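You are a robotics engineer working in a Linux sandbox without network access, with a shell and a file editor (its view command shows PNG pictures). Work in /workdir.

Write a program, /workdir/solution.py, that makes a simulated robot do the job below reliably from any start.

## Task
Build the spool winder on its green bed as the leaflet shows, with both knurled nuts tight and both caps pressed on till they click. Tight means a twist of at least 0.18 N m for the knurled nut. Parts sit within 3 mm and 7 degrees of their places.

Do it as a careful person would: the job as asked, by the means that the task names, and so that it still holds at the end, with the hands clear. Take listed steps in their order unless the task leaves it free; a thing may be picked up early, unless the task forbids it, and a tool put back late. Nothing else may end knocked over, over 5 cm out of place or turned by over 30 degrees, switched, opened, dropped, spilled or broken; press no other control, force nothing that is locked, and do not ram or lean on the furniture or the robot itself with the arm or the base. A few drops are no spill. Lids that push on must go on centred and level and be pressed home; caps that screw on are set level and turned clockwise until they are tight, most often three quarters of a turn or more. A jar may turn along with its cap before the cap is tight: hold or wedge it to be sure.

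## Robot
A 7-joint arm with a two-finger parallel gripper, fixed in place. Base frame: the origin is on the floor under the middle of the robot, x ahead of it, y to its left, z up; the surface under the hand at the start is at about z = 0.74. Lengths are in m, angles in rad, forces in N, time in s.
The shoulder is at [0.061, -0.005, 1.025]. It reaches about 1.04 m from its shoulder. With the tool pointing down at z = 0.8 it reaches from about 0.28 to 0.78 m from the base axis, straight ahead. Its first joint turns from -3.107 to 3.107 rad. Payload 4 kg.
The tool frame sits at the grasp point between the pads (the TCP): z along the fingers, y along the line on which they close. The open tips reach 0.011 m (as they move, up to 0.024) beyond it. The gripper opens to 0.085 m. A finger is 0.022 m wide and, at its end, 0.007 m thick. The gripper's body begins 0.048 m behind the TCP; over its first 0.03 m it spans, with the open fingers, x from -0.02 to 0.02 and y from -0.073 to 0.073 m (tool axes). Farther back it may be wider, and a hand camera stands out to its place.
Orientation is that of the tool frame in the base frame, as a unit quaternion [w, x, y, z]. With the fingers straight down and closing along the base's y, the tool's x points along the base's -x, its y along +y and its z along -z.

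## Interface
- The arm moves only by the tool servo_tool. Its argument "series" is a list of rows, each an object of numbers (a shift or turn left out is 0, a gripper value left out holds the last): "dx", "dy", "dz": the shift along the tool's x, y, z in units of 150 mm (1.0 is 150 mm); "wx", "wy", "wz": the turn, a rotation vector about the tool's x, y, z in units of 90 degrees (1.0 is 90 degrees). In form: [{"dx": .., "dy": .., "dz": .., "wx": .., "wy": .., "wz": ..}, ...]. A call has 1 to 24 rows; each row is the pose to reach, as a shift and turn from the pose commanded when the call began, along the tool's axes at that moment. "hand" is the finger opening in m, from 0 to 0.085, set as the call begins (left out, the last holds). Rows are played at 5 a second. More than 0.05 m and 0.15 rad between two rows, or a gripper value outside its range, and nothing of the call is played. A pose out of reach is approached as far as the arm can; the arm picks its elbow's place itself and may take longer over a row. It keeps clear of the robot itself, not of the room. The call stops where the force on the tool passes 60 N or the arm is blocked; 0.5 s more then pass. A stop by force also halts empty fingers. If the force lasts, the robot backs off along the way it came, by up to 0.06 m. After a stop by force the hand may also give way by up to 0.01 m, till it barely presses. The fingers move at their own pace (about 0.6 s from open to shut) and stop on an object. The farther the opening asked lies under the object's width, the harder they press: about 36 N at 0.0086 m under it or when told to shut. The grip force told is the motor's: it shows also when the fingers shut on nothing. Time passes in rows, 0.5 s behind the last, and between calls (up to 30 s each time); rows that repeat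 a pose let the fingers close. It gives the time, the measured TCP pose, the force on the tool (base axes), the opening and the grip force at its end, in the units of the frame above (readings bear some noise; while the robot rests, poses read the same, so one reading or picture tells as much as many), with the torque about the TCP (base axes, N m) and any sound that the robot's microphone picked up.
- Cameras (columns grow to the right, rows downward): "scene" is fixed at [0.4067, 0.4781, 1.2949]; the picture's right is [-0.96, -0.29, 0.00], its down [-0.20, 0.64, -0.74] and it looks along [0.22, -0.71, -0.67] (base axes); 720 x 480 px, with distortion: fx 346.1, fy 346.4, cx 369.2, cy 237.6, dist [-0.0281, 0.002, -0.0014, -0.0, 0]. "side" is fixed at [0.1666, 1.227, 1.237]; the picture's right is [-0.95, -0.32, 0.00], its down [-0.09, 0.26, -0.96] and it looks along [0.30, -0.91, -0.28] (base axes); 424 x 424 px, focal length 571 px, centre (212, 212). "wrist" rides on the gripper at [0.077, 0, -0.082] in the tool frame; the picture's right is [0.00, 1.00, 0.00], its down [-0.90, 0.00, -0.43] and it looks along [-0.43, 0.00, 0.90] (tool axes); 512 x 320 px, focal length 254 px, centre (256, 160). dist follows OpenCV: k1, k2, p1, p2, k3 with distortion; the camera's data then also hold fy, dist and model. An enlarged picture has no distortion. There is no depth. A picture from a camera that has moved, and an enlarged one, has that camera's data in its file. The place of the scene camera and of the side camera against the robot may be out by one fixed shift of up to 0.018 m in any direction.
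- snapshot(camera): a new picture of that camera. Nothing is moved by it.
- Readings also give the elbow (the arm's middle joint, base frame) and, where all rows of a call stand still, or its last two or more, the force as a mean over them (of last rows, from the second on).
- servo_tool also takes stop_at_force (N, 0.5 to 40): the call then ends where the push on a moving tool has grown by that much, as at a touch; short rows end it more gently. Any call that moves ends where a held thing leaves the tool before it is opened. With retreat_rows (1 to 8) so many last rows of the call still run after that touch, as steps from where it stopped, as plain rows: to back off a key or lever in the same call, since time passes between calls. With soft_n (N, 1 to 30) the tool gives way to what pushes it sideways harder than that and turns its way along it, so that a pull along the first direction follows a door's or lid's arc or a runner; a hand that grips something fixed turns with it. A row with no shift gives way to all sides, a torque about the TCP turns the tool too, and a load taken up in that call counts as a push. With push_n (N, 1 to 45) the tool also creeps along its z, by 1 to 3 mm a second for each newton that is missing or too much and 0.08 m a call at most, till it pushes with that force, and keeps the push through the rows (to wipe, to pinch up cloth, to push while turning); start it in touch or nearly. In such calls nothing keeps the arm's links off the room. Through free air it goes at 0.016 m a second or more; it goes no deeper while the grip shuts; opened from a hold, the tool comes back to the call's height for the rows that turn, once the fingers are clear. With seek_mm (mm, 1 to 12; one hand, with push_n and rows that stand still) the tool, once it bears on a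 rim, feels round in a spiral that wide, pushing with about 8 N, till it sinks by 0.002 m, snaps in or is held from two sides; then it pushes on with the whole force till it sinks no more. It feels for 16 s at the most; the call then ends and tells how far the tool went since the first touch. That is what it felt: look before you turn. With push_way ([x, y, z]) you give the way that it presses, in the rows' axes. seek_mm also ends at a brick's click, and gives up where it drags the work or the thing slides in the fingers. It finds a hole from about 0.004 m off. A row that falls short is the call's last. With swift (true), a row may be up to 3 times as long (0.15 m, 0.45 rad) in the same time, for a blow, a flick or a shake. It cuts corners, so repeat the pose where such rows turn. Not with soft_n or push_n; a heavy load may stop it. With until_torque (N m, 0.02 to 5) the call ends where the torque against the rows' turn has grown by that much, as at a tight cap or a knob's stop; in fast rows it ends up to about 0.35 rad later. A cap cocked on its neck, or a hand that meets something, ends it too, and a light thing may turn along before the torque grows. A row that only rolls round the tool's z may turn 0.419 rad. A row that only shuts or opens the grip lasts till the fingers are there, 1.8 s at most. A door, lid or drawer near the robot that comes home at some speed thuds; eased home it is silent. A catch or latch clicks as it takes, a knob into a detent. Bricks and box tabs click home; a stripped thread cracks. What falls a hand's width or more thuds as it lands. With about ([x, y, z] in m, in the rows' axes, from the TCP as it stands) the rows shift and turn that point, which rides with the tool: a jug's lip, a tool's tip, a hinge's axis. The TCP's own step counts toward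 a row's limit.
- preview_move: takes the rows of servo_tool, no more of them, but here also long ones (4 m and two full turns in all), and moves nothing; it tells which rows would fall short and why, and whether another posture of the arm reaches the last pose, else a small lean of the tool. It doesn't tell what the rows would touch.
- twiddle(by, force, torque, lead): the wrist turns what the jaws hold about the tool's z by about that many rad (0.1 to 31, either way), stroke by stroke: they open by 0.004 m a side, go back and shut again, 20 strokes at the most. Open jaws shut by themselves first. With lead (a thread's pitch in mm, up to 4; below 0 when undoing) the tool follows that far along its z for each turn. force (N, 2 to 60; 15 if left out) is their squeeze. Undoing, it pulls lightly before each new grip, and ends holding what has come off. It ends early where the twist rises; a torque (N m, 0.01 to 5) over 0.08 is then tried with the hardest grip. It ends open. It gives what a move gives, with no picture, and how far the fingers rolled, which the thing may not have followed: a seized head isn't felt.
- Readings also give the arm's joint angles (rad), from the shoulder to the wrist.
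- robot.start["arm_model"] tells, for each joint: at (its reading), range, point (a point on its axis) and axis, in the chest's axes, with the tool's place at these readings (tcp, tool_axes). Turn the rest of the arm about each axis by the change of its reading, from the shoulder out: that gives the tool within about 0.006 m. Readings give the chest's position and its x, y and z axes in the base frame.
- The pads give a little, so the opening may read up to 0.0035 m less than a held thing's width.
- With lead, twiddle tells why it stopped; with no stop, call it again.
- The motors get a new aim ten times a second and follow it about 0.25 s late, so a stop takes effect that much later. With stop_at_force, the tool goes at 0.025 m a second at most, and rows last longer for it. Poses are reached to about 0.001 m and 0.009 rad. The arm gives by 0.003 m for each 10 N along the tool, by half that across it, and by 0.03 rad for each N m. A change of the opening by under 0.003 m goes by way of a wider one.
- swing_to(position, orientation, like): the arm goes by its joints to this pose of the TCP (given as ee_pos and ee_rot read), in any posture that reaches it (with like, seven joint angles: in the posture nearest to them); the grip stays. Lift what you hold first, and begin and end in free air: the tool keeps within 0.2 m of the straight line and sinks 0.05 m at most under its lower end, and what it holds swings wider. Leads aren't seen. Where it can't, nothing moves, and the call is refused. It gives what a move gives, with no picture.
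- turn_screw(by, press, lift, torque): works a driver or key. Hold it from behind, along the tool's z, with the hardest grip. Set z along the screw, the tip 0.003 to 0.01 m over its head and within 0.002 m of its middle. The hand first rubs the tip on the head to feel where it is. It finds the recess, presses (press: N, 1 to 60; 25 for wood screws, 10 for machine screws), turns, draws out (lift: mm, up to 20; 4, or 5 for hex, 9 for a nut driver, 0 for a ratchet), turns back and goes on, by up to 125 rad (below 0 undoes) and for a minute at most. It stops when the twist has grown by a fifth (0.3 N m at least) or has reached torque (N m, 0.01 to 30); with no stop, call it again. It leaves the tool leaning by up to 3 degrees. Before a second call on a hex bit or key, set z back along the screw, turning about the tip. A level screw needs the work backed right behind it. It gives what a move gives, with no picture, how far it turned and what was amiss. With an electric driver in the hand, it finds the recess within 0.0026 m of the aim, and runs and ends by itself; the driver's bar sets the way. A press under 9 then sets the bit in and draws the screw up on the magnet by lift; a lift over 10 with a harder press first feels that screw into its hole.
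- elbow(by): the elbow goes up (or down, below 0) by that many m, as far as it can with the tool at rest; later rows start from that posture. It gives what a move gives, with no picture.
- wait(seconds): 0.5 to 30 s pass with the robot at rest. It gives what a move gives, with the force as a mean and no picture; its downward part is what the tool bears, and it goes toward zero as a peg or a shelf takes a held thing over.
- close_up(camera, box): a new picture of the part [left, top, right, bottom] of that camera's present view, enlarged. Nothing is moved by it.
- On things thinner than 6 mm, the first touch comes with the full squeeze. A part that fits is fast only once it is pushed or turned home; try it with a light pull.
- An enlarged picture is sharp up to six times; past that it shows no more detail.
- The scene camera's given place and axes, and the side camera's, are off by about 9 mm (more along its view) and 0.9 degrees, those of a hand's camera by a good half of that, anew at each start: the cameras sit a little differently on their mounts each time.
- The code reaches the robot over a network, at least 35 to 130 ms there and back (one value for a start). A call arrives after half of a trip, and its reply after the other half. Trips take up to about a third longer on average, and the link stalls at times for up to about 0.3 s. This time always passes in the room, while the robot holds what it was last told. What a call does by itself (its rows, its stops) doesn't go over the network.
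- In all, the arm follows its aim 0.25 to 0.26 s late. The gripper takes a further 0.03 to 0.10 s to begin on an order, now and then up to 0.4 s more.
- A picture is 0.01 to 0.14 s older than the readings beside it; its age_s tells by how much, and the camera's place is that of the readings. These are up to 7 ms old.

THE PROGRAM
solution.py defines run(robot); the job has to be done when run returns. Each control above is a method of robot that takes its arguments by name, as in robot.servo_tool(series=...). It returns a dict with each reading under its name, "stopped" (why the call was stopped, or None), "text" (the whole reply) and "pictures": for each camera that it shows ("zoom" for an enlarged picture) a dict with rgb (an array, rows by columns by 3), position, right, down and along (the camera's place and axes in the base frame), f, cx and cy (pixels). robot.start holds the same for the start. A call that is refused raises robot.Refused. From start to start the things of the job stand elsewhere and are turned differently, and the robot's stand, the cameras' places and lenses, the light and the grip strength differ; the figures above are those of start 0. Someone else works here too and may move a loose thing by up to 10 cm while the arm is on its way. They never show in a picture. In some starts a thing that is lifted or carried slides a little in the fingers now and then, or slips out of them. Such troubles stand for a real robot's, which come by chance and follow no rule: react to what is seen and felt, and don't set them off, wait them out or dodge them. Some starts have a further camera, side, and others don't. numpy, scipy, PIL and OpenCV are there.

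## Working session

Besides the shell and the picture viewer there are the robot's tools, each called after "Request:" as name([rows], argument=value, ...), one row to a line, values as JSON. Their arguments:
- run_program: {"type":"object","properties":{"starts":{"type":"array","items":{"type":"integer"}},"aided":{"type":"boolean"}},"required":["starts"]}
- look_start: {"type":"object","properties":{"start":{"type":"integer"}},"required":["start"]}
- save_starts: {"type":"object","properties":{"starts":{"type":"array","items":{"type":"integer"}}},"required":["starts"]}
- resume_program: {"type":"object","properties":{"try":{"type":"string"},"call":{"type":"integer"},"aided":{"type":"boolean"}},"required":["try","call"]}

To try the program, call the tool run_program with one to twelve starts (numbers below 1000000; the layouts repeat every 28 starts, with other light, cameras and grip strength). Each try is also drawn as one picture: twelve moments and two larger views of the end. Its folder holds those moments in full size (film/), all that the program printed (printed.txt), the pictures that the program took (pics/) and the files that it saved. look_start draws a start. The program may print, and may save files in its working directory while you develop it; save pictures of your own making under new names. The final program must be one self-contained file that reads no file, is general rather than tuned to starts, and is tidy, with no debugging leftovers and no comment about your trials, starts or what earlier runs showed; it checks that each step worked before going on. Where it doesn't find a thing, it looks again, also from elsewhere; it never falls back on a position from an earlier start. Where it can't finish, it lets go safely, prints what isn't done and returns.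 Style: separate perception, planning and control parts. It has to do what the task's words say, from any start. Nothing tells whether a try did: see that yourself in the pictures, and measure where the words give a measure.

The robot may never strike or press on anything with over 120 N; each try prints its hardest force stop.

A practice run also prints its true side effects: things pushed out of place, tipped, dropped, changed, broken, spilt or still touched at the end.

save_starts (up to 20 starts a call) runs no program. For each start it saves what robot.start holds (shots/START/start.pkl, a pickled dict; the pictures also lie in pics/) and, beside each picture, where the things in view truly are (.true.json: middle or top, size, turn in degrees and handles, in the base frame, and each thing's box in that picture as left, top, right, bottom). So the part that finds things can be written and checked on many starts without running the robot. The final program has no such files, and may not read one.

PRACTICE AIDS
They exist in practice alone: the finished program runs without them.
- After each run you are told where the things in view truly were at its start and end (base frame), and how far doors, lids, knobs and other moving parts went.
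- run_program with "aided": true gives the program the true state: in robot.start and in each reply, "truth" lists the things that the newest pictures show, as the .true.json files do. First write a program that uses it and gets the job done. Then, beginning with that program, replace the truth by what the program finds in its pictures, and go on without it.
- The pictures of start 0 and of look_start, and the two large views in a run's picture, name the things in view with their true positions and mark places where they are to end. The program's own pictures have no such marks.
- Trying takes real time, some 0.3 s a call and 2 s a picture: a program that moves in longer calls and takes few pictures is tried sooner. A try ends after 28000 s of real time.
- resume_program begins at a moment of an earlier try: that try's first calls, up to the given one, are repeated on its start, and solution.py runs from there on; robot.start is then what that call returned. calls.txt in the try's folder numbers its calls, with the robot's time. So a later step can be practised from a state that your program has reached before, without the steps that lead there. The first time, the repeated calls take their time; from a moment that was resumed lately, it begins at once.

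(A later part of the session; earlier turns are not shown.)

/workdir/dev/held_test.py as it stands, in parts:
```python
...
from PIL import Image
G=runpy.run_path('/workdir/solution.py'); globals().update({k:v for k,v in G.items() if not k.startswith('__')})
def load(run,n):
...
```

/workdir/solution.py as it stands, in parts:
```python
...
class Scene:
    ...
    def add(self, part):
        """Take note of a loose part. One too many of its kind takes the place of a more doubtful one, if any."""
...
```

```bash
cd /workdir; cat src/20_shapes.py src/33_fallen.py; python3 - <<'E'
import ast,collections,re
s=open('solution.py').read(); t=ast.parse(s)
names=collections.Counter(re.findall(r'[A-Za-z_]\w*',s))
defs=set()
for n in ast.walk(t):
    if isinstance(n,(ast.FunctionDef,ast.ClassDef)): defs.add(n.name)
    if isinstance(n,ast.Name) and isinstance(n.ctx,ast.Store): defs.add(n.id)
    if isinstance(n,ast.Attribute) and isinstance(n.ctx,ast.Store): defs.add(n.attr)
    if isinstance(n,ast.alias): defs.add(n.asname or n.name)
print('used once:',[d for d in defs if names[d]<2])
for f in ast.walk(t):
    if isinstance(f,ast.FunctionDef):
        st={n.id for n in ast.walk(f) if isinstance(n,ast.Name) and isinstance(n.ctx,ast.Store)}|{a.arg for a in f.args.args}
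        ld={n.id for n in ast.walk(f) if isinstance(n,ast.Name) and isinstance(n.ctx,ast.Load)}
        u=st-ld-{'_','self'}
        if u: print('unused in',f.name,u)
L=s.split('\n')
for i,l in enumerate(L):
    if (l.startswith(('def ','class ','@')) or l.startswith('# ----')) and i>2 and not L[i-1].startswith(('@','#')) and not (L[i-1]=='' and L[i-2]==''): print('spacing',i+1,l[:50], repr(L[i-2][:30]))
print([i for i in range(3,len(L)) if L[i]==L[i-1]==L[i-2]==''])
E
```

```text
# ---------------------------------------------------------------------------
# Perception: shapes
# ---------------------------------------------------------------------------

class Solid:
    """An upright prism or frustum (given in mm), or a hole of that form.

    The outline is a radius or a polygon that is star-shaped about `at`. Rims named in
    `creases` ("top", "foot") show from above as edges even where they are not on the silhouette.
    """

    def __init__(self, outline, foot, top, taper=1.0, at=(0, 0), hole=False, creases=("top",)):
        self.round = np.isscalar(outline)
        self.foot, self.top, self.taper = foot * MM, top * MM, taper
        self.at, self.hole, self.creases = np.array(at) * MM, hole, creases
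        if self.round:
            self.radius = outline * MM
            angles = np.linspace(0, 2 * np.pi, int(np.clip(5 * outline, 20, 72)), endpoint=False)
            spokes = np.stack([np.cos(angles), np.sin(angles)], 1)
            self.rim, self.along = self.radius * spokes, spokes[:, ::-1] * [-1, 1]
        else:
            corners = np.array(outline, float) * MM
            self.outline = cv2.convexHull(corners.astype(np.float32))[:, 0].astype(float)
            self.rim, self.along = self._sample(corners, 2 * MM)
            dense = np.concatenate([corners, self._sample(corners, 0.3 * MM)[0]])
            self.bearings = np.linspace(-np.pi, np.pi, 1441)
            self.radii = np.interp(self.bearings, np.arctan2(dense[:, 1], dense[:, 0]),
                                   np.linalg.norm(dense, axis=1), period=2 * np.pi)
            self.radius = self.radii.max()

    @staticmethod
    def _sample(corners, spacing):
        points, along = [], []
        for a, b in zip(corners, np.roll(corners, -1, 0)):
            count = max(1, int(round(np.linalg.norm(b - a) / spacing)))
            points += [a + (b - a) * (k + 0.5) / count for k in range(count)]
            along += [unit(b - a)] * count
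        return np.array(points), np.array(along)

    @cached_property
    def corners(self):
        """Points on both rims that span the solid."""
        rim = self.rim[::max(1, len(self.rim) // 24)] if self.round else self.outline
        return np.concatenate([np.c_[self.at + rim * scale, np.full(len(rim), z)]
                               for z, scale in ((self.foot, 1.0), (self.top, self.taper))])

    def contains(self, points, margin):
        flat, z = points[..., :2] - self.at, points[..., 2]
        radius = self.radius
        if not self.round:
            bearing = np.arctan2(flat[..., 1], flat[..., 0])
            radius = self.radii[((bearing + np.pi) * (720 / np.pi) + 0.5).astype(int)]
        radius = radius * (1 + (self.taper - 1) * (z - self.foot) / (self.top - self.foot))
        return ((np.hypot(flat[..., 0], flat[..., 1]) < radius - margin)
                & (z >= self.foot + np.minimum(margin, 0)) & (z <= self.top - np.minimum(margin, 0)))

    def curves(self, eye):
        """Points, tangents and crease flags of both rims and of the sides' outline."""
        curves = []
        underside = eye[2] < self.foot and (self.foot == 0 or "top" in self.creases)
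        for z, scale, crease in ((self.foot, 1.0, underside or "foot" in self.creases),
                                 (self.top, self.taper, "top" in self.creases)):
            if crease or not self.hole:
                points = np.c_[self.at + self.rim * scale, np.full(len(self.rim), z)]
                curves.append((points, np.c_[self.along, np.zeros(len(points))], crease))
        height = self.top - self.foot
        if self.round and not self.hole and height >= 3 * MM:
            flat = eye[:2] - self.at
            at_eye = self.radius * (1 + (self.taper - 1) * (eye[2] - self.foot) / height)
            if abs(at_eye) < np.linalg.norm(flat):
                count = int(height / (1.5 * MM))
                share = ((np.arange(count) + 0.5) / count)[:, None]
                for side in (-1, 1):
                    bearing = np.arctan2(flat[1], flat[0]) + side * np.arccos(at_eye / np.linalg.norm(flat))
                    spoke = self.radius * np.array([np.cos(bearing), np.sin(bearing)])
                    a, b = np.r_[self.at + spoke, self.foot], np.r_[self.at + spoke * self.taper, self.top]
                    curves.append((a + share * (b - a), np.tile(unit(b - a), (count, 1)), True))
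        return curves


class Ring(Solid):
    """An upright ring of wire whose axis is x."""

    def __init__(self, height, radius, wire):
        super().__init__(rectangle(2 * wire, 2 * (radius + wire)), height - radius, height + radius + wire)
        angles = np.linspace(-0.9, np.pi + 0.9, 40)
        spokes = np.stack([0 * angles, np.cos(angles), np.sin(angles)], 1)
        self.middle, self.loop, self.wire = height * MM, radius * MM, wire * MM
        self.core, self.run = UP * self.middle + self.loop * spokes, np.cross([1, 0, 0], spokes)

    def contains(self, points, margin):
        outward = np.hypot(points[..., 1], points[..., 2] - self.middle) - self.loop
        return np.hypot(outward, points[..., 0]) < self.wire - margin

    def curves(self, eye):
        out = self.wire * unit(np.cross(self.run, eye - self.core))
        return [(self.core + side * out, self.run, False) for side in (-1, 1)]


class Shape:
    """A union of solids less its holes, standing on z = 0."""

    RAY_STEPS = MM * np.r_[0.5, 1, 1.5, np.arange(2, 12, 1.0), np.arange(12, 90, 3.0)]

    def __init__(self, *solids):
        self.solids = solids
        self.height = max(s.top for s in solids if not s.hole)
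        self.hull = np.concatenate([s.corners for s in solids if not s.hole])
        self.radius = np.linalg.norm(self.hull[:, :2], axis=1).max()
        self.middle = (self.hull.min(0) + self.hull.max(0)) / 2
        self.size = np.ptp(self.hull, axis=0).max()

    def bodies(self, pose):
        """The corners of convex bodies that cover the shape."""
        return [pose(solid.corners) for solid in self.solids if not solid.hole]

    @cached_property
    def centre(self):
        """The centre of its bulk."""
        grid = np.stack(np.meshgrid(*np.linspace(self.hull.min(0), self.hull.max(0), 40).T), -1).reshape(-1, 3)
        return grid[self.contains(grid)].mean(0)

    @cached_property
    def skin(self):
        """Points all round the rims."""
        return np.concatenate([self.hull] + [np.c_[s.at + s.rim[::4], np.full(len(s.rim[::4]), s.foot)]
                                             for s in self.solids if not s.hole and not s.round])

    def contains(self, points, margin=0.12 * MM):
        inside = np.zeros(points.shape[:-1], bool)
        for solid in self.solids:
            if not solid.hole:
                inside |= solid.contains(points, margin)
        for solid in self.solids:
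            if solid.hole:
                inside &= ~solid.contains(points, -margin)
        return inside

    def contour(self, eye):
        """Points and tangents of the edges that show from `eye` (in the shape's frame)."""
        curves = [curve for solid in self.solids for curve in solid.curves(eye)]
        points = np.concatenate([c[0] for c in curves])
        tangents = np.concatenate([c[1] for c in curves])
        crease = np.concatenate([np.full(len(c[0]), c[2]) for c in curves])
        rays = unit(eye - points)[:, None]
        covered = self.contains(points[:, None] + rays * self.RAY_STEPS[:, None]).any(1)
        backed = self.contains(points[:, None] - rays * self.RAY_STEPS[:6, None]).any(1)
        shown = ~covered & (crease | ~backed)
        return points[shown], tangents[shown]


def rectangle(length, width):
    return [(length / 2, -width / 2), (length / 2, width / 2), (-length / 2, width / 2), (-length / 2, -width / 2)]


def cogs(count, root, tip, root_share, tip_share):
    """The outline of a gear with a tooth on the x axis; shares are parts of the pitch."""
    corners = ((root, -root_share), (tip, -tip_share), (tip, tip_share), (root, root_share))
    angles = [(radius, 2 * np.pi * (k + share / 2) / count) for k in range(count) for radius, share in corners]
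    return [(radius * np.cos(angle), radius * np.sin(angle)) for radius, angle in angles]


# ---------------------------------------------------------------------------
# Perception: parts that have fallen and may lie anyhow
# ---------------------------------------------------------------------------

class Silhouette:
    """A coarse map of a picture's votes: above 0 where it shows a part's paint, below where the part would show."""

    SPAN = 36                    # cells across the part

    def __init__(self, view, votes, shape, spot):
        self.view, self.scale = view, view.pixel_size(spot) * self.SPAN / shape.size
        self.votes = cv2.resize(votes, None, fx=self.scale, fy=self.scale, interpolation=cv2.INTER_AREA)

    def stencil(self, bodies):
        mask = np.zeros(self.votes.shape, np.uint8)
        for corners in bodies:
            fill_hull(mask, (self.view.project(corners) + 0.5) * self.scale - 0.5)
        return mask

    def score(self, bodies):
        return float((self.stencil(bodies) * self.votes).sum())

    def sight_line(self, bodies, middle):
        """The direction in which `middle` lies if the bodies are shifted to gather the most votes."""
        mask, reach = self.stencil(bodies), self.SPAN // 3
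        left, top, width, height = cv2.boundingRect(mask)
        pixel = self.view.project(middle)
        if width:
            window = np.pad(self.votes, reach)[top:top + height + 2 * reach, left:left + width + 2 * reach]
            scores = cv2.matchTemplate(window, np.float32(mask[top:top + height, left:left + width]), cv2.TM_CCORR)
            pixel = pixel + (np.array(cv2.minMaxLoc(scores)[3]) - reach) / self.scale
        return unit(self.view.on_plane(pixel, middle[2]) - self.view.camera.p)


def meeting_point(eyes, directions):
    across = [np.eye(3) - np.outer(direction, direction) for direction in directions]
    return np.linalg.lstsq(np.concatenate(across), np.concatenate([a @ eye for a, eye in zip(across, eyes)]))[0]


def attitudes(kind):
    """Rotations that spread evenly over all the ways in which a part can lie."""
    heights = np.linspace(1, 0 if kind.reversible else -1, 80 if kind.reversible else 160)
    spins = np.radians(np.arange(0, 360, 18)) if kind.symmetry == 1 else [0.0]
    return [about_z(2.4 * k) @ turn([0, np.arccos(height), 0]) @ about_z(spin)
            for k, height in enumerate(heights) for spin in spins]


class Study:
    """Works out how a part lies near a spot, from several views of it: first by its paint, then by its edges."""

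    def __init__(self, kind, views, scene, line):
        self.kind, self.shape, self.views = kind, kind.shape, views
        votes = [scene.votes(view, kind) for view in views]
        blurs = [ndimage.gaussian_filter(np.maximum(vote, 0), self.shape.size / 5 / view.pixel_size(line[8]))
                 for view, vote in zip(views, votes)]
        crowding = sum(view.sample(view.project(line)[None], blur)[0] for view, blur in zip(views, blurs))
        self.spot = line[crowding.argmax()]
        self.maps = [Silhouette(view, vote, self.shape, self.spot) for view, vote in zip(views, votes)]
        self.hide, self.solid = scene.hider(), scene.filler()
        corners = np.concatenate([solid.corners for solid in kind.painted])
        self.centre = (corners.min(0) + corners.max(0)) / 2
        self.arms = np.linalg.norm(np.cross(np.eye(3)[:, None], corners - self.centre), axis=2).max(1)

    def bodies(self, pose):
        return [pose(solid.corners) for solid in self.kind.painted]

    def moved(self, pose, step):
        """The pose after a step in the part's own axes; its turn is given by the travel of the outermost points."""
        return pose @ Pose(step[:3]).leaned(step[3:] / self.arms, self.centre + step[:3])

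    def aligned(self, axes):
        """The pose with those axes that best covers the part's paint."""
        pose = Pose(self.spot - axes @ self.centre, axes)
        lines = [silhouette.sight_line(self.bodies(pose), self.spot) for silhouette in self.maps]
        return pose.shifted(meeting_point([view.camera.p for view in self.views], lines) - self.spot)

    def votes(self, pose):
        sunk = max(0.0, TABLE - pose(self.shape.hull)[:, 2].min() - 0.05 * self.shape.size) / self.shape.size
        return sum(silhouette.score(self.bodies(pose)) for silhouette in self.maps) - 2000 * sunk

    def area(self, pose):
        return max(1, sum(silhouette.stencil(self.bodies(pose)).sum() for silhouette in self.maps))

    def climbed(self, pose):
        """Shift and turn a pose in ever smaller steps while it gathers more votes."""
        best = self.votes(pose)
        for size in self.shape.size * np.array([0.08, 0.08, 0.04, 0.04, 0.02, 0.02]):
            for step in np.diag(np.minimum(size, np.r_[1, 1, 1, 0.3 * self.arms])):
                for tried in (self.moved(pose, step), self.moved(pose, -step)):
                    value = self.votes(tried)
                    if value > best:
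                        best, pose = value, tried
                        break
        return pose

    def refined(self, pose, reaches):
        x, _ = fit_edges(self.shape, self.views, lambda x, view: view.camera.inverse() @ self.moved(pose, x),
                         np.zeros(6), [0.003] * 6, reaches, self.hide)
        return self.moved(pose, x)

    def matches(self, pose):
        """For each point of the part's outline in each view, how well (0 to 1) it lies on an edge."""
        matches = [np.zeros(1)]
        for view in self.views:
            _, pixels, normals = view.outline(self.shape, view.camera.inverse() @ pose, self.hide)
            if len(pixels):
                offset, strength = view.edges(pixels, normals, 2.5)
                matches.append(np.minimum(strength / (2 * View.EDGE_FLOOR), 1) * np.exp(-0.5 * (offset / 1.3) ** 2))
        return np.concatenate(matches)

    def unlike(self, poses, count):
        """The first few of those poses that differ in attitude."""
        axes, chosen = slice(0, 3) if self.kind.symmetry == 1 else 2, []
        for pose in poses:
            if all(np.abs(pose.R[:, axes] - other.R[:, axes]).max() > 0.3 for other in chosen):
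                chosen.append(pose)
        return chosen[:count]

    def solve(self):
        """The part as it most likely lies; its score, from 0 to 1, tells how well the views bear it out."""
        guesses = sorted(map(self.aligned, attitudes(self.kind)), key=self.votes, reverse=True)[:14]
        peaks = self.unlike(sorted(map(self.climbed, guesses), key=self.votes, reverse=True), 4)
        points, area = len(self.matches(peaks[0])) + 50, self.area(peaks[0])
        flips = [about_z(np.pi), turn([np.pi, 0, 0])][self.kind.symmetry != 1:]
        others = [about_z(peaks[0].yaw)] + [pose.R @ flip for pose in peaks[:2] for flip in flips]

        def judged(pose):
            buried = self.solid(pose(self.shape.hull)).mean()
            return (self.matches(pose) - 0.3).sum() / points + 0.5 * self.votes(pose) / area - buried, pose

        fits = [judged(self.refined(pose, (10, 6, 4))) for pose in peaks + list(map(self.aligned, others))]
        chance = np.random.default_rng(0)
        for rivals, tries, spread in ((5, 5, 3), (3, 7, 3), (2, 8, 3), (1, 12, 2), (1, 8, 1)):
            for pose in self.unlike([pose for _, pose in sorted(fits, key=lambda fit: -fit[0])], rivals):
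                steps = chance.normal(0, spread * MM, (tries, 6)) * [0.4, 0.4, 0.4, 1, 1, 1]
                fits += [judged(self.refined(self.moved(pose, step), (7, 4, 2.5))) for step in steps]
        pose = max(fits, key=lambda fit: fit[0])[1]
        self.dbg = (self.matches(pose).mean(), self.votes(pose) / self.area(pose), self.solid(pose(self.shape.hull)).mean(), [(round(np.degrees(p.lean)), round(max(v for v, q in fits if q is p), 2)) for p in self.unlike([pose for _, pose in sorted(fits, key=lambda fit: -fit[0])], 3)])  # DEV
        score = self.matches(pose).mean() * np.clip(0.5 + self.votes(pose) / self.area(pose), 0, 1)
        return Part(self.kind, settled(self.kind, pose), score)


def settled(kind, pose):
    """A fitted pose, made exact where the part plainly stands upright or on the table."""
    middle = pose(kind.shape.middle)
    if kind.reversible and pose.R[:, 2] @ [-0.3, 0, 1] < 0:
        pose = pose.leaned(np.pi * pose.R[:, 0], middle)
    if pose.lean < 0.07:
        pose = Pose(pose.p, about_z(pose.yaw))
    height = pose(kind.shape.hull)[:, 2].min() - TABLE
    return pose.shifted(-height * UP) if height < 2.5 * MM else pose


used once: ['__matmul__', '__call__']
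spacing 15 # ------------------------------------------------ 'from scipy.spatial.transform i'
spacing 126 class Solid: '# ----------------------------'
spacing 477 class View: '# ----------------------------'
spacing 762 class Silhouette: '# ----------------------------'
spacing 914 @dataclass(eq=False) '# ----------------------------'
spacing 1045 class Surroundings: '# ----------------------------'
spacing 1688 class Trouble(Exception): '# ----------------------------'
spacing 1877 class Scout: '# ----------------------------'
spacing 2062 class Handler: '# ----------------------------'
spacing 2285 class Fitter: '# ----------------------------'
spacing 2432 class Step: '# ----------------------------'
[]
```

```bash
cd /workdir; wc -l solution.py; grep -n "DEV" solution.py | head; python3 -c "import ast;ast.parse(open('solution.py').read());print('ok')"; ls runs | tail -5; ls /tmp/bash_jobs.$UID | tail -3
```

```text
2562 solution.py
ok
045_start168
045_start169
045_start170
045_start171
045_start172
92cf2503d309
e41f53b83611
```

Request:
run_program(starts=[173,174,175,176,177,178,179,180,181,182,183,184])

```text
start 173: the program ran to its end; ended at 1297 s after 586 calls; force stops 0; side effects: none; picture: runs/046_start173/film.png
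truly, at the start (base frame, m): large gear middle [0.5, 0.405, 0.767], turned 69.0 degrees; medium gear middle [0.656, 0.286, 0.748], turned -147.0 degrees; spindle gear middle [0.575, 0.294, 0.777], turned -177.0 degrees; gear bridge middle [0.74, 0.08, 0.756], turned -90.0 degrees; spacer middle [0.453, -0.168, 0.748], turned -126.0 degrees; spacer middle [0.42, 0.045, 0.748], turned 122.0 degrees; crank handle middle [0.487, 0.24, 0.76], turned -12.0 degrees; bare spool middle [0.498, -0.039, 0.76], turned -4.0 degrees; thread guide middle [0.74, -0.205, 0.774], turned -90.0 degrees; cone disc middle [0.38, -0.154, 0.745], turned 6.0 degrees; silk cone middle [0.799, -0.211, 0.777], turned 173.0 degrees; knurled nut middle [0.749, -0.086, 0.747], turned -28.0 degrees; knurled nut middle [0.792, -0.033, 0.747], turned 70.0 degrees; crank cap middle [0.774, 0.273, 0.747], turned -76.0 degrees; spool cap middle [0.693, -0.076, 0.747], turned -95.0 degrees
truly, at the end (base frame, m): large gear middle [0.58, 0.135, 0.779], turned 90.0 degrees; medium gear middle [0.58, 0.078, 0.76], turned -99.0 degrees; spindle gear middle [0.58, 0.041, 0.789], turned -118.0 degrees; gear bridge middle [0.579, 0.089, 0.772], turned -90.0 degrees; spacer middle [0.58, 0.186, 0.76], turned -29.0 degrees; spacer middle [0.58, -0.007, 0.76], turned 72.0 degrees; crank handle middle [0.581, 0.112, 0.816], turned -90.0 degrees; bare spool middle [0.58, 0.041, 0.798], turned 48.0 degrees; thread guide middle [0.647, 0.069, 0.786], turned -90.0 degrees; cone disc middle [0.641, -0.001, 0.757], turned -168.0 degrees; silk cone middle [0.641, -0.001, 0.799], turned -167.0 degrees; knurled nut middle [0.58, -0.008, 0.783], turned 137.0 degrees; knurled nut middle [0.58, 0.186, 0.783], turned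 -101.0 degrees; crank cap middle [0.58, 0.135, 0.814], turned -57.0 degrees; spool cap middle [0.58, 0.041, 0.826], turned -75.0 degrees; spool winder leaflet middle [0.923, 0.063, 0.873], turned -91.0 degrees
cone disc: it is not in the fingers
The spool winder is built.

start 174: the program ran to its end; ended at 1214 s after 531 calls; force stops 0; side effects: none; picture: runs/046_start174/film.png
truly, at the start (base frame, m): large gear middle [0.508, 0.269, 0.767], turned 95.0 degrees; medium gear middle [0.727, 0.357, 0.748], turned 48.0 degrees; spindle gear middle [0.658, 0.277, 0.777], turned -41.0 degrees; gear bridge middle [0.74, 0.08, 0.756], turned -90.0 degrees; spacer middle [0.789, -0.042, 0.748], turned 143.0 degrees; spacer middle [0.677, -0.181, 0.748], turned 125.0 degrees; crank handle middle [0.582, 0.355, 0.76], turned 154.0 degrees; bare spool middle [0.726, -0.103, 0.76], turned -1.0 degrees; thread guide middle [0.74, -0.205, 0.774], turned -90.0 degrees; cone disc middle [0.851, -0.236, 0.745], turned -77.0 degrees; silk cone middle [0.639, -0.262, 0.777], turned 19.0 degrees; knurled nut middle [0.602, -0.195, 0.747], turned -130.0 degrees; knurled nut middle [0.602, -0.126, 0.747], turned 2.0 degrees; crank cap middle [0.484, 0.113, 0.747], turned -36.0 degrees; spool cap middle [0.426, 0.039, 0.747], turned 90.0 degrees; floss card middle [0.559, 0.497, 0.763], turned -90.0 degrees
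truly, at the end (base frame, m): large gear middle [0.58, 0.136, 0.779], turned 90.0 degrees; medium gear middle [0.58, 0.078, 0.76], turned 101.0 degrees; spindle gear middle [0.58, 0.041, 0.789], turned 30.0 degrees; gear bridge middle [0.58, 0.09, 0.772], turned -90.0 degrees; spacer middle [0.58, 0.187, 0.76], turned -126.0 degrees; spacer middle [0.58, -0.007, 0.76], turned 24.0 degrees; crank handle middle [0.58, 0.112, 0.816], turned -90.0 degrees; bare spool middle [0.58, 0.042, 0.798], turned 50.0 degrees; thread guide middle [0.647, 0.069, 0.786], turned -90.0 degrees; cone disc middle [0.641, -0.001, 0.757], turned 148.0 degrees; silk cone middle [0.64, -0.001, 0.799], turned -31.0 degrees; knurled nut middle [0.58, 0.186, 0.783], turned 41.0 degrees; knurled nut middle [0.58, -0.008, 0.783], turned 161.0 degrees; crank cap middle [0.58, 0.135, 0.814], turned -35.0 degrees; spool cap middle [0.58, 0.041, 0.826], turned 80.0 degrees; spool winder leaflet middle [0.932, 0.069, 0.873], turned -90.0 degrees
spacer: it is no longer where it was
The spool winder is built.

start 175: the program ran to its end; ended at 1431 s after 645 calls; force stops 0; side effects: none; picture: runs/046_start175/film.png
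truly, at the start (base frame, m): large gear middle [0.611, 0.257, 0.767], turned -49.0 degrees; medium gear middle [0.508, 0.262, 0.748], turned -44.0 degrees; spindle gear middle [0.896, 0.344, 0.777], turned 127.0 degrees; gear bridge middle [0.74, 0.08, 0.756], turned -90.0 degrees; spacer middle [0.453, -0.103, 0.748], turned 79.0 degrees; spacer middle [0.477, 0.011, 0.748], turned -47.0 degrees; crank handle middle [0.653, 0.354, 0.76], turned 22.0 degrees; bare spool middle [0.69, 0.07, 0.76], turned -109.0 degrees; thread guide middle [0.74, -0.205, 0.774], turned -90.0 degrees; cone disc middle [0.573, -0.254, 0.745], turned 125.0 degrees; silk cone middle [0.554, -0.11, 0.777], turned 15.0 degrees; knurled nut middle [0.481, 0.103, 0.747], turned -140.0 degrees; knurled nut middle [0.625, -0.138, 0.747], turned 17.0 degrees; crank cap middle [0.8, -0.249, 0.747], turned 146.0 degrees; spool cap middle [0.79, 0.028, 0.747], turned 62.0 degrees
truly, at the end (base frame, m): large gear middle [0.58, 0.136, 0.779], turned -90.0 degrees; medium gear middle [0.58, 0.077, 0.76], turned 1.0 degrees; spindle gear middle [0.58, 0.041, 0.789], turned 147.0 degrees; gear bridge middle [0.579, 0.09, 0.772], turned -90.0 degrees; spacer middle [0.579, 0.187, 0.76], turned 168.0 degrees; spacer middle [0.58, -0.007, 0.76], turned -86.0 degrees; crank handle middle [0.58, 0.112, 0.816], turned -90.0 degrees; bare spool middle [0.58, 0.041, 0.798], turned -58.0 degrees; thread guide middle [0.647, 0.068, 0.786], turned 92.0 degrees; cone disc middle [0.641, -0.001, 0.757], turned 148.0 degrees; silk cone middle [0.64, -0.001, 0.799], turned 34.0 degrees; knurled nut middle [0.58, 0.186, 0.783], turned 22.0 degrees; knurled nut middle [0.58, -0.008, 0.783], turned 176.0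 degrees; crank cap middle [0.58, 0.135, 0.814], turned -165.0 degrees; spool cap middle [0.58, 0.041, 0.826], turned 92.0 degrees; spool winder leaflet middle [0.929, 0.08, 0.873], turned -90.0 degrees
thread guide: it is not in the fingers
The spool winder is built.

start 176: the program ran to its end; ended at 1233 s after 542 calls; force stops 0; side effects: none; picture: runs/046_start176/film.png
truly, at the start (base frame, m): large gear middle [0.47, 0.24, 0.767], turned -161.0 degrees; medium gear middle [0.367, 0.029, 0.748], turned -153.0 degrees; spindle gear middle [0.681, 0.257, 0.777], turned 95.0 degrees; gear bridge middle [0.692, -0.016, 0.756], turned -91.0 degrees; spacer middle [0.425, 0.105, 0.748], turned -60.0 degrees; spacer middle [0.555, -0.398, 0.748], turned 13.0 degrees; crank handle middle [0.616, 0.15, 0.76], turned 118.0 degrees; bare spool middle [0.421, -0.096, 0.76], turned 4.0 degrees; thread guide middle [0.69, -0.305, 0.774], turned -90.0 degrees; cone disc middle [0.738, -0.105, 0.745], turned 74.0 degrees; silk cone middle [0.463, -0.293, 0.777], turned -169.0 degrees; knurled nut middle [0.674, -0.183, 0.747], turned 73.0 degrees; knurled nut middle [0.605, -0.331, 0.747], turned 75.0 degrees; crank cap middle [0.44, -0.014, 0.747], turned -166.0 degrees; spool cap middle [0.536, -0.176, 0.747], turned -13.0 degrees; floss card middle [0.509, 0.397, 0.763], turned -90.0 degrees
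truly, at the end (base frame, m): large gear middle [0.53, 0.035, 0.779], turned 90.0 degrees; medium gear middle [0.53, -0.023, 0.76], turned 119.0 degrees; spindle gear middle [0.53, -0.06, 0.789], turned -28.0 degrees; gear bridge middle [0.529, -0.011, 0.772], turned -90.0 degrees; spacer middle [0.53, -0.109, 0.76], turned -119.0 degrees; spacer middle [0.53, 0.087, 0.76], turned 56.0 degrees; crank handle middle [0.531, 0.012, 0.816], turned -90.0 degrees; bare spool middle [0.529, -0.06, 0.798], turned -36.0 degrees; thread guide middle [0.597, -0.032, 0.786], turned -89.0 degrees; cone disc middle [0.591, -0.102, 0.757], turned 63.0 degrees; silk cone middle [0.59, -0.103, 0.799], turned -149.0 degrees; knurled nut middle [0.53, -0.108, 0.783], turned -139.0 degrees; knurled nut middle [0.53, 0.086, 0.783], turned -99.0 degrees; crank cap middle [0.53, 0.035, 0.814], turned -136.0 degrees; spool cap middle [0.53, -0.06, 0.826], turned -23.0 degrees; spool winder leaflet middle [0.879, -0.02, 0.873], turned -90.0 degrees
knurled nut: it is not in the fingers
The spool winder is built.

start 177: the program ran to its end; ended at 1346 s after 619 calls; force stops 0; side effects: none; picture: runs/046_start177/film.png
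truly, at the start (base frame, m): large gear middle [0.701, 0.091, 0.767], turned -15.0 degrees; medium gear middle [0.521, 0.032, 0.748], turned -152.0 degrees; spindle gear middle [0.394, -0.114, 0.777], turned -141.0 degrees; gear bridge middle [0.69, -0.17, 0.756], turned -90.0 degrees; spacer middle [0.818, -0.502, 0.748], turned 158.0 degrees; spacer middle [0.432, -0.191, 0.748], turned 145.0 degrees; crank handle middle [0.593, 0.102, 0.76], turned 166.0 degrees; bare spool middle [0.647, -0.49, 0.76], turned -20.0 degrees; thread guide middle [0.69, -0.455, 0.774], turned -90.0 degrees; cone disc middle [0.56, -0.4, 0.745], turned -123.0 degrees; silk cone middle [0.379, -0.422, 0.777], turned -118.0 degrees; knurled nut middle [0.359, -0.179, 0.747], turned 79.0 degrees; knurled nut middle [0.388, -0.538, 0.747], turned 60.0 degrees; crank cap middle [0.51, -0.335, 0.747], turned -172.0 degrees; spool cap middle [0.761, -0.36, 0.747], turned 172.0 degrees; floss card middle [0.509, 0.247, 0.763], turned -90.0 degrees
truly, at the end (base frame, m): large gear middle [0.53, -0.115, 0.779], turned -90.0 degrees; medium gear middle [0.53, -0.173, 0.76], turned 120.0 degrees; spindle gear middle [0.53, -0.209, 0.789], turned 148.0 degrees; gear bridge middle [0.53, -0.162, 0.772], turned -90.0 degrees; spacer middle [0.53, -0.064, 0.76], turned -142.0 degrees; spacer middle [0.53, -0.259, 0.76], turned 137.0 degrees; crank handle middle [0.53, -0.138, 0.816], turned -90.0 degrees; bare spool middle [0.53, -0.209, 0.798], turned -30.0 degrees; thread guide middle [0.597, -0.182, 0.786], turned -89.0 degrees; cone disc middle [0.592, -0.252, 0.757], turned -97.0 degrees; silk cone middle [0.591, -0.252, 0.799], turned -98.0 degrees; knurled nut middle [0.53, -0.258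, 0.783], turned -151.0 degrees; knurled nut middle [0.53, -0.064, 0.783], turned 136.0 degrees; crank cap middle [0.53, -0.115, 0.814], turned -142.0 degrees; spool cap middle [0.53, -0.209, 0.826], turned 143.0 degrees; spool winder leaflet middle [0.869, -0.097, 0.873], turned -90.0 degrees
knurled nut: it is no longer where it was
The spool winder is built.

start 178: the program ran to its end; ended at 1227 s after 547 calls; force stops 0; side effects: none; picture: runs/046_start178/film.png
truly, at the start (base frame, m): large gear middle [0.5, 0.198, 0.767], turned 107.0 degrees; medium gear middle [0.401, 0.32, 0.748], turned -148.0 degrees; spindle gear middle [0.724, 0.21, 0.777], turned 68.0 degrees; gear bridge middle [0.691, 0.033, 0.756], turned -87.0 degrees; spacer middle [0.457, -0.135, 0.748], turned -99.0 degrees; spacer middle [0.417, 0.041, 0.748], turned -108.0 degrees; crank handle middle [0.653, 0.259, 0.76], turned 107.0 degrees; bare spool middle [0.395, -0.233, 0.76], turned 87.0 degrees; thread guide middle [0.69, -0.255, 0.774], turned -90.0 degrees; cone disc middle [0.834, -0.249, 0.745], turned 158.0 degrees; silk cone middle [0.483, -0.232, 0.777], turned -106.0 degrees; knurled nut middle [0.628, -0.243, 0.747], turned 121.0 degrees; knurled nut middle [0.644, -0.164, 0.747], turned 15.0 degrees; crank cap middle [0.67, -0.112, 0.747], turned 81.0 degrees; spool cap middle [0.398, -0.051, 0.747], turned -77.0 degrees; floss card middle [0.509, 0.447, 0.763], turned -90.0 degrees
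truly, at the end (base frame, m): large gear middle [0.53, 0.086, 0.779], turned 90.0 degrees; medium gear middle [0.53, 0.027, 0.76], turned -79.0 degrees; spindle gear middle [0.53, -0.009, 0.789], turned -29.0 degrees; gear bridge middle [0.531, 0.04, 0.772], turned -90.0 degrees; spacer middle [0.53, 0.137, 0.76], turned 10.0 degrees; spacer middle [0.53, -0.057, 0.76], turned -157.0 degrees; crank handle middle [0.53, 0.062, 0.816], turned -90.0 degrees; bare spool middle [0.53, -0.01, 0.798], turned 67.0 degrees; thread guide middle [0.597, 0.018, 0.786], turned -92.0 degrees; cone disc middle [0.592, -0.052, 0.757], turned 79.0 degrees; silk cone middle [0.592, -0.053, 0.799], turned -76.0 degrees; knurled nut middle [0.53, 0.136, 0.783], turned -64.0 degrees; knurled nut middle [0.53, -0.058, 0.783], turned -180.0 degrees; crank cap middle [0.53, 0.085, 0.814], turned 111.0 degrees; spool cap middle [0.53, -0.009, 0.826], turned -77.0 degrees; spool winder leaflet middle [0.879, 0.03, 0.873], turned -90.0 degrees
medium gear: it is not in the fingers
The spool winder is built.

start 179: the program ran to its end; ended at 1294 s after 570 calls; force stops 0; side effects: none; picture: runs/046_start179/film.png
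truly, at the start (base frame, m): large gear middle [0.517, 0.408, 0.767], turned 124.0 degrees; medium gear middle [0.575, 0.307, 0.748], turned -84.0 degrees; spindle gear middle [0.718, 0.411, 0.777], turned 125.0 degrees; gear bridge middle [0.69, 0.133, 0.756], turned -93.0 degrees; spacer middle [0.573, -0.167, 0.748], turned 136.0 degrees; spacer middle [0.632, -0.099, 0.748], turned -26.0 degrees; crank handle middle [0.655, 0.3, 0.76], turned 90.0 degrees; bare spool middle [0.379, -0.012, 0.76], turned -108.0 degrees; thread guide middle [0.69, -0.155, 0.774], turned -90.0 degrees; cone disc middle [0.678, -0.039, 0.745], turned 111.0 degrees; silk cone middle [0.382, 0.159, 0.777], turned 163.0 degrees; knurled nut middle [0.339, -0.154, 0.747], turned -141.0 degrees; knurled nut middle [0.441, 0.247, 0.747], turned 59.0 degrees; crank cap middle [0.423, 0.084, 0.747], turned -73.0 degrees; spool cap middle [0.741, 0.138, 0.747], turned 61.0 degrees
truly, at the end (base frame, m): large gear middle [0.53, 0.186, 0.779], turned 90.0 degrees; medium gear middle [0.53, 0.128, 0.76], turned -41.0 degrees; spindle gear middle [0.53, 0.091, 0.789], turned 122.0 degrees; gear bridge middle [0.53, 0.14, 0.772], turned -90.0 degrees; spacer middle [0.53, 0.043, 0.76], turned -166.0 degrees; spacer middle [0.53, 0.237, 0.76], turned 63.0 degrees; crank handle middle [0.53, 0.162, 0.816], turned -90.0 degrees; bare spool middle [0.53, 0.091, 0.798], turned -58.0 degrees; thread guide middle [0.597, 0.118, 0.786], turned -91.0 degrees; cone disc middle [0.592, 0.048, 0.757], turned 109.0 degrees; silk cone middle [0.59, 0.049, 0.799], turned 143.0 degrees; knurled nut middle [0.53, 0.236, 0.783], turned 43.0 degrees; knurled nut middle [0.53, 0.042, 0.783], turned 171.0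 degrees; crank cap middle [0.53, 0.185, 0.814], turned -63.0 degrees; spool cap middle [0.53, 0.091, 0.826], turned -65.0 degrees; spool winder leaflet middle [0.872, 0.123, 0.873], turned -92.0 degrees
crank handle: it is not in the fingers
The spool winder is built.

start 180: the program ran to its end; ended at 1312 s after 569 calls; force stops 0; side effects: none; picture: runs/046_start180/film.png
truly, at the start (base frame, m): large gear middle [0.464, 0.037, 0.767], turned 165.0 degrees; medium gear middle [0.384, -0.166, 0.748], turned -135.0 degrees; spindle gear middle [0.63, 0.046, 0.777], turned -100.0 degrees; gear bridge middle [0.69, -0.17, 0.756], turned -90.0 degrees; spacer middle [0.811, -0.481, 0.748], turned 68.0 degrees; spacer middle [0.45, -0.11, 0.748], turned 160.0 degrees; crank handle middle [0.66, 0.162, 0.76], turned -66.0 degrees; bare spool middle [0.576, -0.53, 0.76], turned -21.0 degrees; thread guide middle [0.69, -0.455, 0.774], turned -90.0 degrees; cone disc middle [0.328, -0.338, 0.745], turned -144.0 degrees; silk cone middle [0.411, -0.439, 0.777], turned 67.0 degrees; knurled nut middle [0.73, -0.406, 0.747], turned 134.0 degrees; knurled nut middle [0.618, -0.419, 0.747], turned -60.0 degrees; crank cap middle [0.662, -0.357, 0.747], turned -150.0 degrees; spool cap middle [0.41, -0.282, 0.747], turned -71.0 degrees
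truly, at the end (base frame, m): large gear middle [0.53, -0.114, 0.779], turned 91.0 degrees; medium gear middle [0.53, -0.173, 0.76], turned -179.0 degrees; spindle gear middle [0.53, -0.209, 0.789], turned 177.0 degrees; gear bridge middle [0.53, -0.161, 0.772], turned -90.0 degrees; spacer middle [0.529, -0.064, 0.76], turned 98.0 degrees; spacer middle [0.53, -0.258, 0.76], turned 141.0 degrees; crank handle middle [0.53, -0.138, 0.816], turned -89.0 degrees; bare spool middle [0.53, -0.209, 0.798], turned -171.0 degrees; thread guide middle [0.597, -0.182, 0.786], turned -89.0 degrees; cone disc middle [0.592, -0.252, 0.757], turned -124.0 degrees; silk cone middle [0.592, -0.252, 0.799], turned 87.0 degrees; knurled nut middle [0.53, -0.258, 0.783], turned 1.0 degrees; knurled nut middle [0.53, -0.064, 0.783], turned 103.0 degrees; crank cap middle [0.53, -0.115, 0.814], turned -128.0 degrees; spool cap middle [0.53, -0.209, 0.826], turned -51.0 degrees; spool winder leaflet middle [0.879, -0.17, 0.873], turned -90.0 degrees
large gear: it is no longer where it was
The spool winder is built.

start 181: the program ran to its end; ended at 1148 s after 506 calls; force stops 0; side effects: none; picture: runs/046_start181/film.png
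truly, at the start (base frame, m): large gear middle [0.412, 0.196, 0.767], turned -152.0 degrees; medium gear middle [0.67, 0.361, 0.748], turned -137.0 degrees; spindle gear middle [0.473, 0.106, 0.777], turned 107.0 degrees; gear bridge middle [0.74, 0.08, 0.756], turned -90.0 degrees; spacer middle [0.733, -0.285, 0.748], turned -102.0 degrees; spacer middle [0.738, -0.141, 0.748], turned 84.0 degrees; crank handle middle [0.495, 0.347, 0.76], turned 14.0 degrees; bare spool middle [0.624, -0.089, 0.76], turned 141.0 degrees; thread guide middle [0.74, -0.205, 0.774], turned -90.0 degrees; cone disc middle [0.749, -0.077, 0.745], turned 122.0 degrees; silk cone middle [0.381, -0.01, 0.777], turned -20.0 degrees; knurled nut middle [0.439, -0.103, 0.747], turned -90.0 degrees; knurled nut middle [0.568, -0.115, 0.747], turned 117.0 degrees; crank cap middle [0.557, -0.228, 0.747], turned 80.0 degrees; spool cap middle [0.467, -0.187, 0.747], turned -6.0 degrees
truly, at the end (base frame, m): large gear middle [0.58, 0.135, 0.779], turned -90.0 degrees; medium gear middle [0.58, 0.077, 0.76], turned -80.0 degrees; spindle gear middle [0.58, 0.041, 0.789], turned 87.0 degrees; gear bridge middle [0.581, 0.088, 0.772], turned -90.0 degrees; spacer middle [0.58, 0.186, 0.76], turned -101.0 degrees; spacer middle [0.58, -0.008, 0.76], turned 65.0 degrees; crank handle middle [0.579, 0.112, 0.816], turned -90.0 degrees; bare spool middle [0.58, 0.041, 0.798], turned -152.0 degrees; thread guide middle [0.647, 0.068, 0.786], turned -90.0 degrees; cone disc middle [0.642, -0.002, 0.757], turned 172.0 degrees; silk cone middle [0.641, -0.002, 0.799], turned -19.0 degrees; knurled nut middle [0.58, 0.186, 0.783], turned 78.0 degrees; knurled nut middle [0.58, -0.008, 0.783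], turned -86.0 degrees; crank cap middle [0.58, 0.135, 0.814], turned 111.0 degrees; spool cap middle [0.58, 0.041, 0.826], turned 14.0 degrees; spool winder leaflet middle [0.9, 0.029, 0.873], turned -92.0 degrees
The spool winder is built.

start 182: the program ran to its end; ended at 1274 s after 558 calls; force stops 0; side effects: none; picture: runs/046_start182/film.png
truly, at the start (base frame, m): large gear middle [0.422, 0.326, 0.767], turned -108.0 degrees; medium gear middle [0.579, 0.433, 0.748], turned 152.0 degrees; spindle gear middle [0.814, 0.375, 0.777], turned -148.0 degrees; gear bridge middle [0.74, 0.13, 0.756], turned -90.0 degrees; spacer middle [0.593, -0.074, 0.748], turned -23.0 degrees; spacer middle [0.484, 0.148, 0.748], turned -35.0 degrees; crank handle middle [0.667, 0.364, 0.76], turned 164.0 degrees; bare spool middle [0.676, -0.161, 0.76], turned -51.0 degrees; thread guide middle [0.74, -0.155, 0.774], turned -90.0 degrees; cone disc middle [0.493, -0.112, 0.745], turned -96.0 degrees; silk cone middle [0.748, -0.096, 0.777], turned -11.0 degrees; knurled nut middle [0.805, -0.158, 0.747], turned -154.0 degrees; knurled nut middle [0.452, 0.027, 0.747], turned 175.0 degrees; crank cap middle [0.681, 0.195, 0.747], turned -144.0 degrees; spool cap middle [0.492, -0.011, 0.747], turned -10.0 degrees
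truly, at the end (base frame, m): large gear middle [0.58, 0.185, 0.779], turned -90.0 degrees; medium gear middle [0.58, 0.127, 0.76], turned -158.0 degrees; spindle gear middle [0.58, 0.091, 0.789], turned -94.0 degrees; gear bridge middle [0.579, 0.139, 0.772], turned -90.0 degrees; spacer middle [0.579, 0.236, 0.76], turned 67.0 degrees; spacer middle [0.58, 0.043, 0.76], turned -26.0 degrees; crank handle middle [0.579, 0.162, 0.816], turned -90.0 degrees; bare spool middle [0.58, 0.091, 0.798], turned 17.0 degrees; thread guide middle [0.647, 0.118, 0.786], turned -90.0 degrees; cone disc middle [0.64, 0.048, 0.757], turned -74.0 degrees; silk cone middle [0.64, 0.049, 0.799], turned 3.0 degrees; knurled nut middle [0.58, 0.236, 0.783], turned 35.0 degrees; knurled nut middle [0.58, 0.042, 0.783], turned -38.0 degrees; crank cap middle [0.58, 0.185, 0.814], turned -123.0 degrees; spool cap middle [0.58, 0.091, 0.826], turned 0.0 degrees; spool winder leaflet middle [0.909, 0.126, 0.873], turned -90.0 degrees
silk cone: it is no longer where it was
The spool winder is built.

start 183: the program ran to its end; ended at 1154 s after 520 calls; force stops 0; side effects: none; picture: runs/046_start183/film.png
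truly, at the start (base frame, m): large gear middle [0.493, 0.152, 0.767], turned 147.0 degrees; medium gear middle [0.63, 0.351, 0.748], turned -83.0 degrees; spindle gear middle [0.702, 0.346, 0.777], turned -20.0 degrees; gear bridge middle [0.79, 0.13, 0.756], turned -90.0 degrees; spacer middle [0.669, -0.19, 0.748], turned -80.0 degrees; spacer middle [0.681, -0.03, 0.748], turned -132.0 degrees; crank handle middle [0.484, 0.393, 0.76], turned -111.0 degrees; bare spool middle [0.518, -0.195, 0.76], turned 38.0 degrees; thread guide middle [0.79, -0.155, 0.774], turned -90.0 degrees; cone disc middle [0.738, -0.216, 0.745], turned -17.0 degrees; silk cone middle [0.629, -0.099, 0.777], turned 153.0 degrees; knurled nut middle [0.713, -0.14, 0.747], turned -40.0 degrees; knurled nut middle [0.457, 0.063, 0.747], turned -43.0 degrees; crank cap middle [0.862, -0.206, 0.747], turned 140.0 degrees; spool cap middle [0.631, -0.036, 0.747], turned -80.0 degrees
truly, at the end (base frame, m): large gear middle [0.63, 0.185, 0.779], turned 90.0 degrees; medium gear middle [0.63, 0.127, 0.76], turned -40.0 degrees; spindle gear middle [0.63, 0.091, 0.789], turned 33.0 degrees; gear bridge middle [0.63, 0.14, 0.772], turned -90.0 degrees; spacer middle [0.63, 0.236, 0.76], turned 138.0 degrees; crank handle middle [0.63, 0.162, 0.816], turned -90.0 degrees; bare spool middle [0.629, 0.091, 0.798], turned 109.0 degrees; thread guide middle [0.697, 0.118, 0.786], turned -90.0 degrees; cone disc middle [0.69, 0.049, 0.757], turned -71.0 degrees; silk cone middle [0.69, 0.049, 0.799], turned 173.0 degrees; knurled nut middle [0.63, 0.042, 0.783], turned 106.0 degrees; knurled nut middle [0.63, 0.236, 0.783], turned 92.0 degrees; crank cap middle [0.63, 0.185, 0.814], turned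 111.0 degrees; spool cap middle [0.63, 0.091, 0.826], turned -71.0 degrees; spool winder leaflet middle [0.962, 0.174, 0.873], turned -87.0 degrees
The spool winder is built.

start 184: the program ran to its end; ended at 1301 s after 557 calls; force stops 0; side effects: none; picture: runs/046_start184/film.png
truly, at the start (base frame, m): large gear middle [0.384, 0.274, 0.767], turned -20.0 degrees; medium gear middle [0.474, 0.12, 0.748], turned -62.0 degrees; spindle gear middle [0.529, 0.223, 0.777], turned 147.0 degrees; gear bridge middle [0.74, 0.08, 0.756], turned -90.0 degrees; spacer middle [0.724, -0.116, 0.748], turned 172.0 degrees; spacer middle [0.778, -0.19, 0.748], turned 15.0 degrees; crank handle middle [0.806, 0.383, 0.76], turned 81.0 degrees; bare spool middle [0.83, -0.252, 0.76], turned 147.0 degrees; thread guide middle [0.74, -0.205, 0.774], turned -90.0 degrees; cone disc middle [0.48, -0.155, 0.745], turned -43.0 degrees; silk cone middle [0.632, -0.147, 0.777], turned -26.0 degrees; knurled nut middle [0.702, -0.261, 0.747], turned 71.0 degrees; knurled nut middle [0.642, -0.274, 0.747], turned -143.0 degrees; crank cap middle [0.519, -0.252, 0.747], turned 133.0 degrees; spool cap middle [0.649, -0.081, 0.747], turned -87.0 degrees
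truly, at the end (base frame, m): large gear middle [0.58, 0.135, 0.779], turned -90.0 degrees; medium gear middle [0.58, 0.077, 0.76], turned 1.0 degrees; spindle gear middle [0.58, 0.041, 0.789], turned -92.0 degrees; gear bridge middle [0.58, 0.089, 0.772], turned -90.0 degrees; crank handle middle [0.58, 0.112, 0.816], turned -89.0 degrees; bare spool middle [0.58, 0.04, 0.798], turned -153.0 degrees; thread guide middle [0.647, 0.068, 0.786], turned -91.0 degrees; cone disc middle [0.641, -0.002, 0.757], turned -13.0 degrees; silk cone middle [0.641, -0.002, 0.799], turned -7.0 degrees; knurled nut middle [0.58, 0.186, 0.783], turned -179.0 degrees; knurled nut middle [0.58, -0.008, 0.783], turned -122.0 degrees; crank cap middle [0.58, 0.135, 0.814], turned 123.0 degrees; spool cap middle [0.58, 0.041, 0.826], turned -38.0 degrees; spool winder leaflet middle [0.929, 0.08, 0.873], turned -90.0 degrees
crank cap: it is no longer where it was
The spool winder is built.
```

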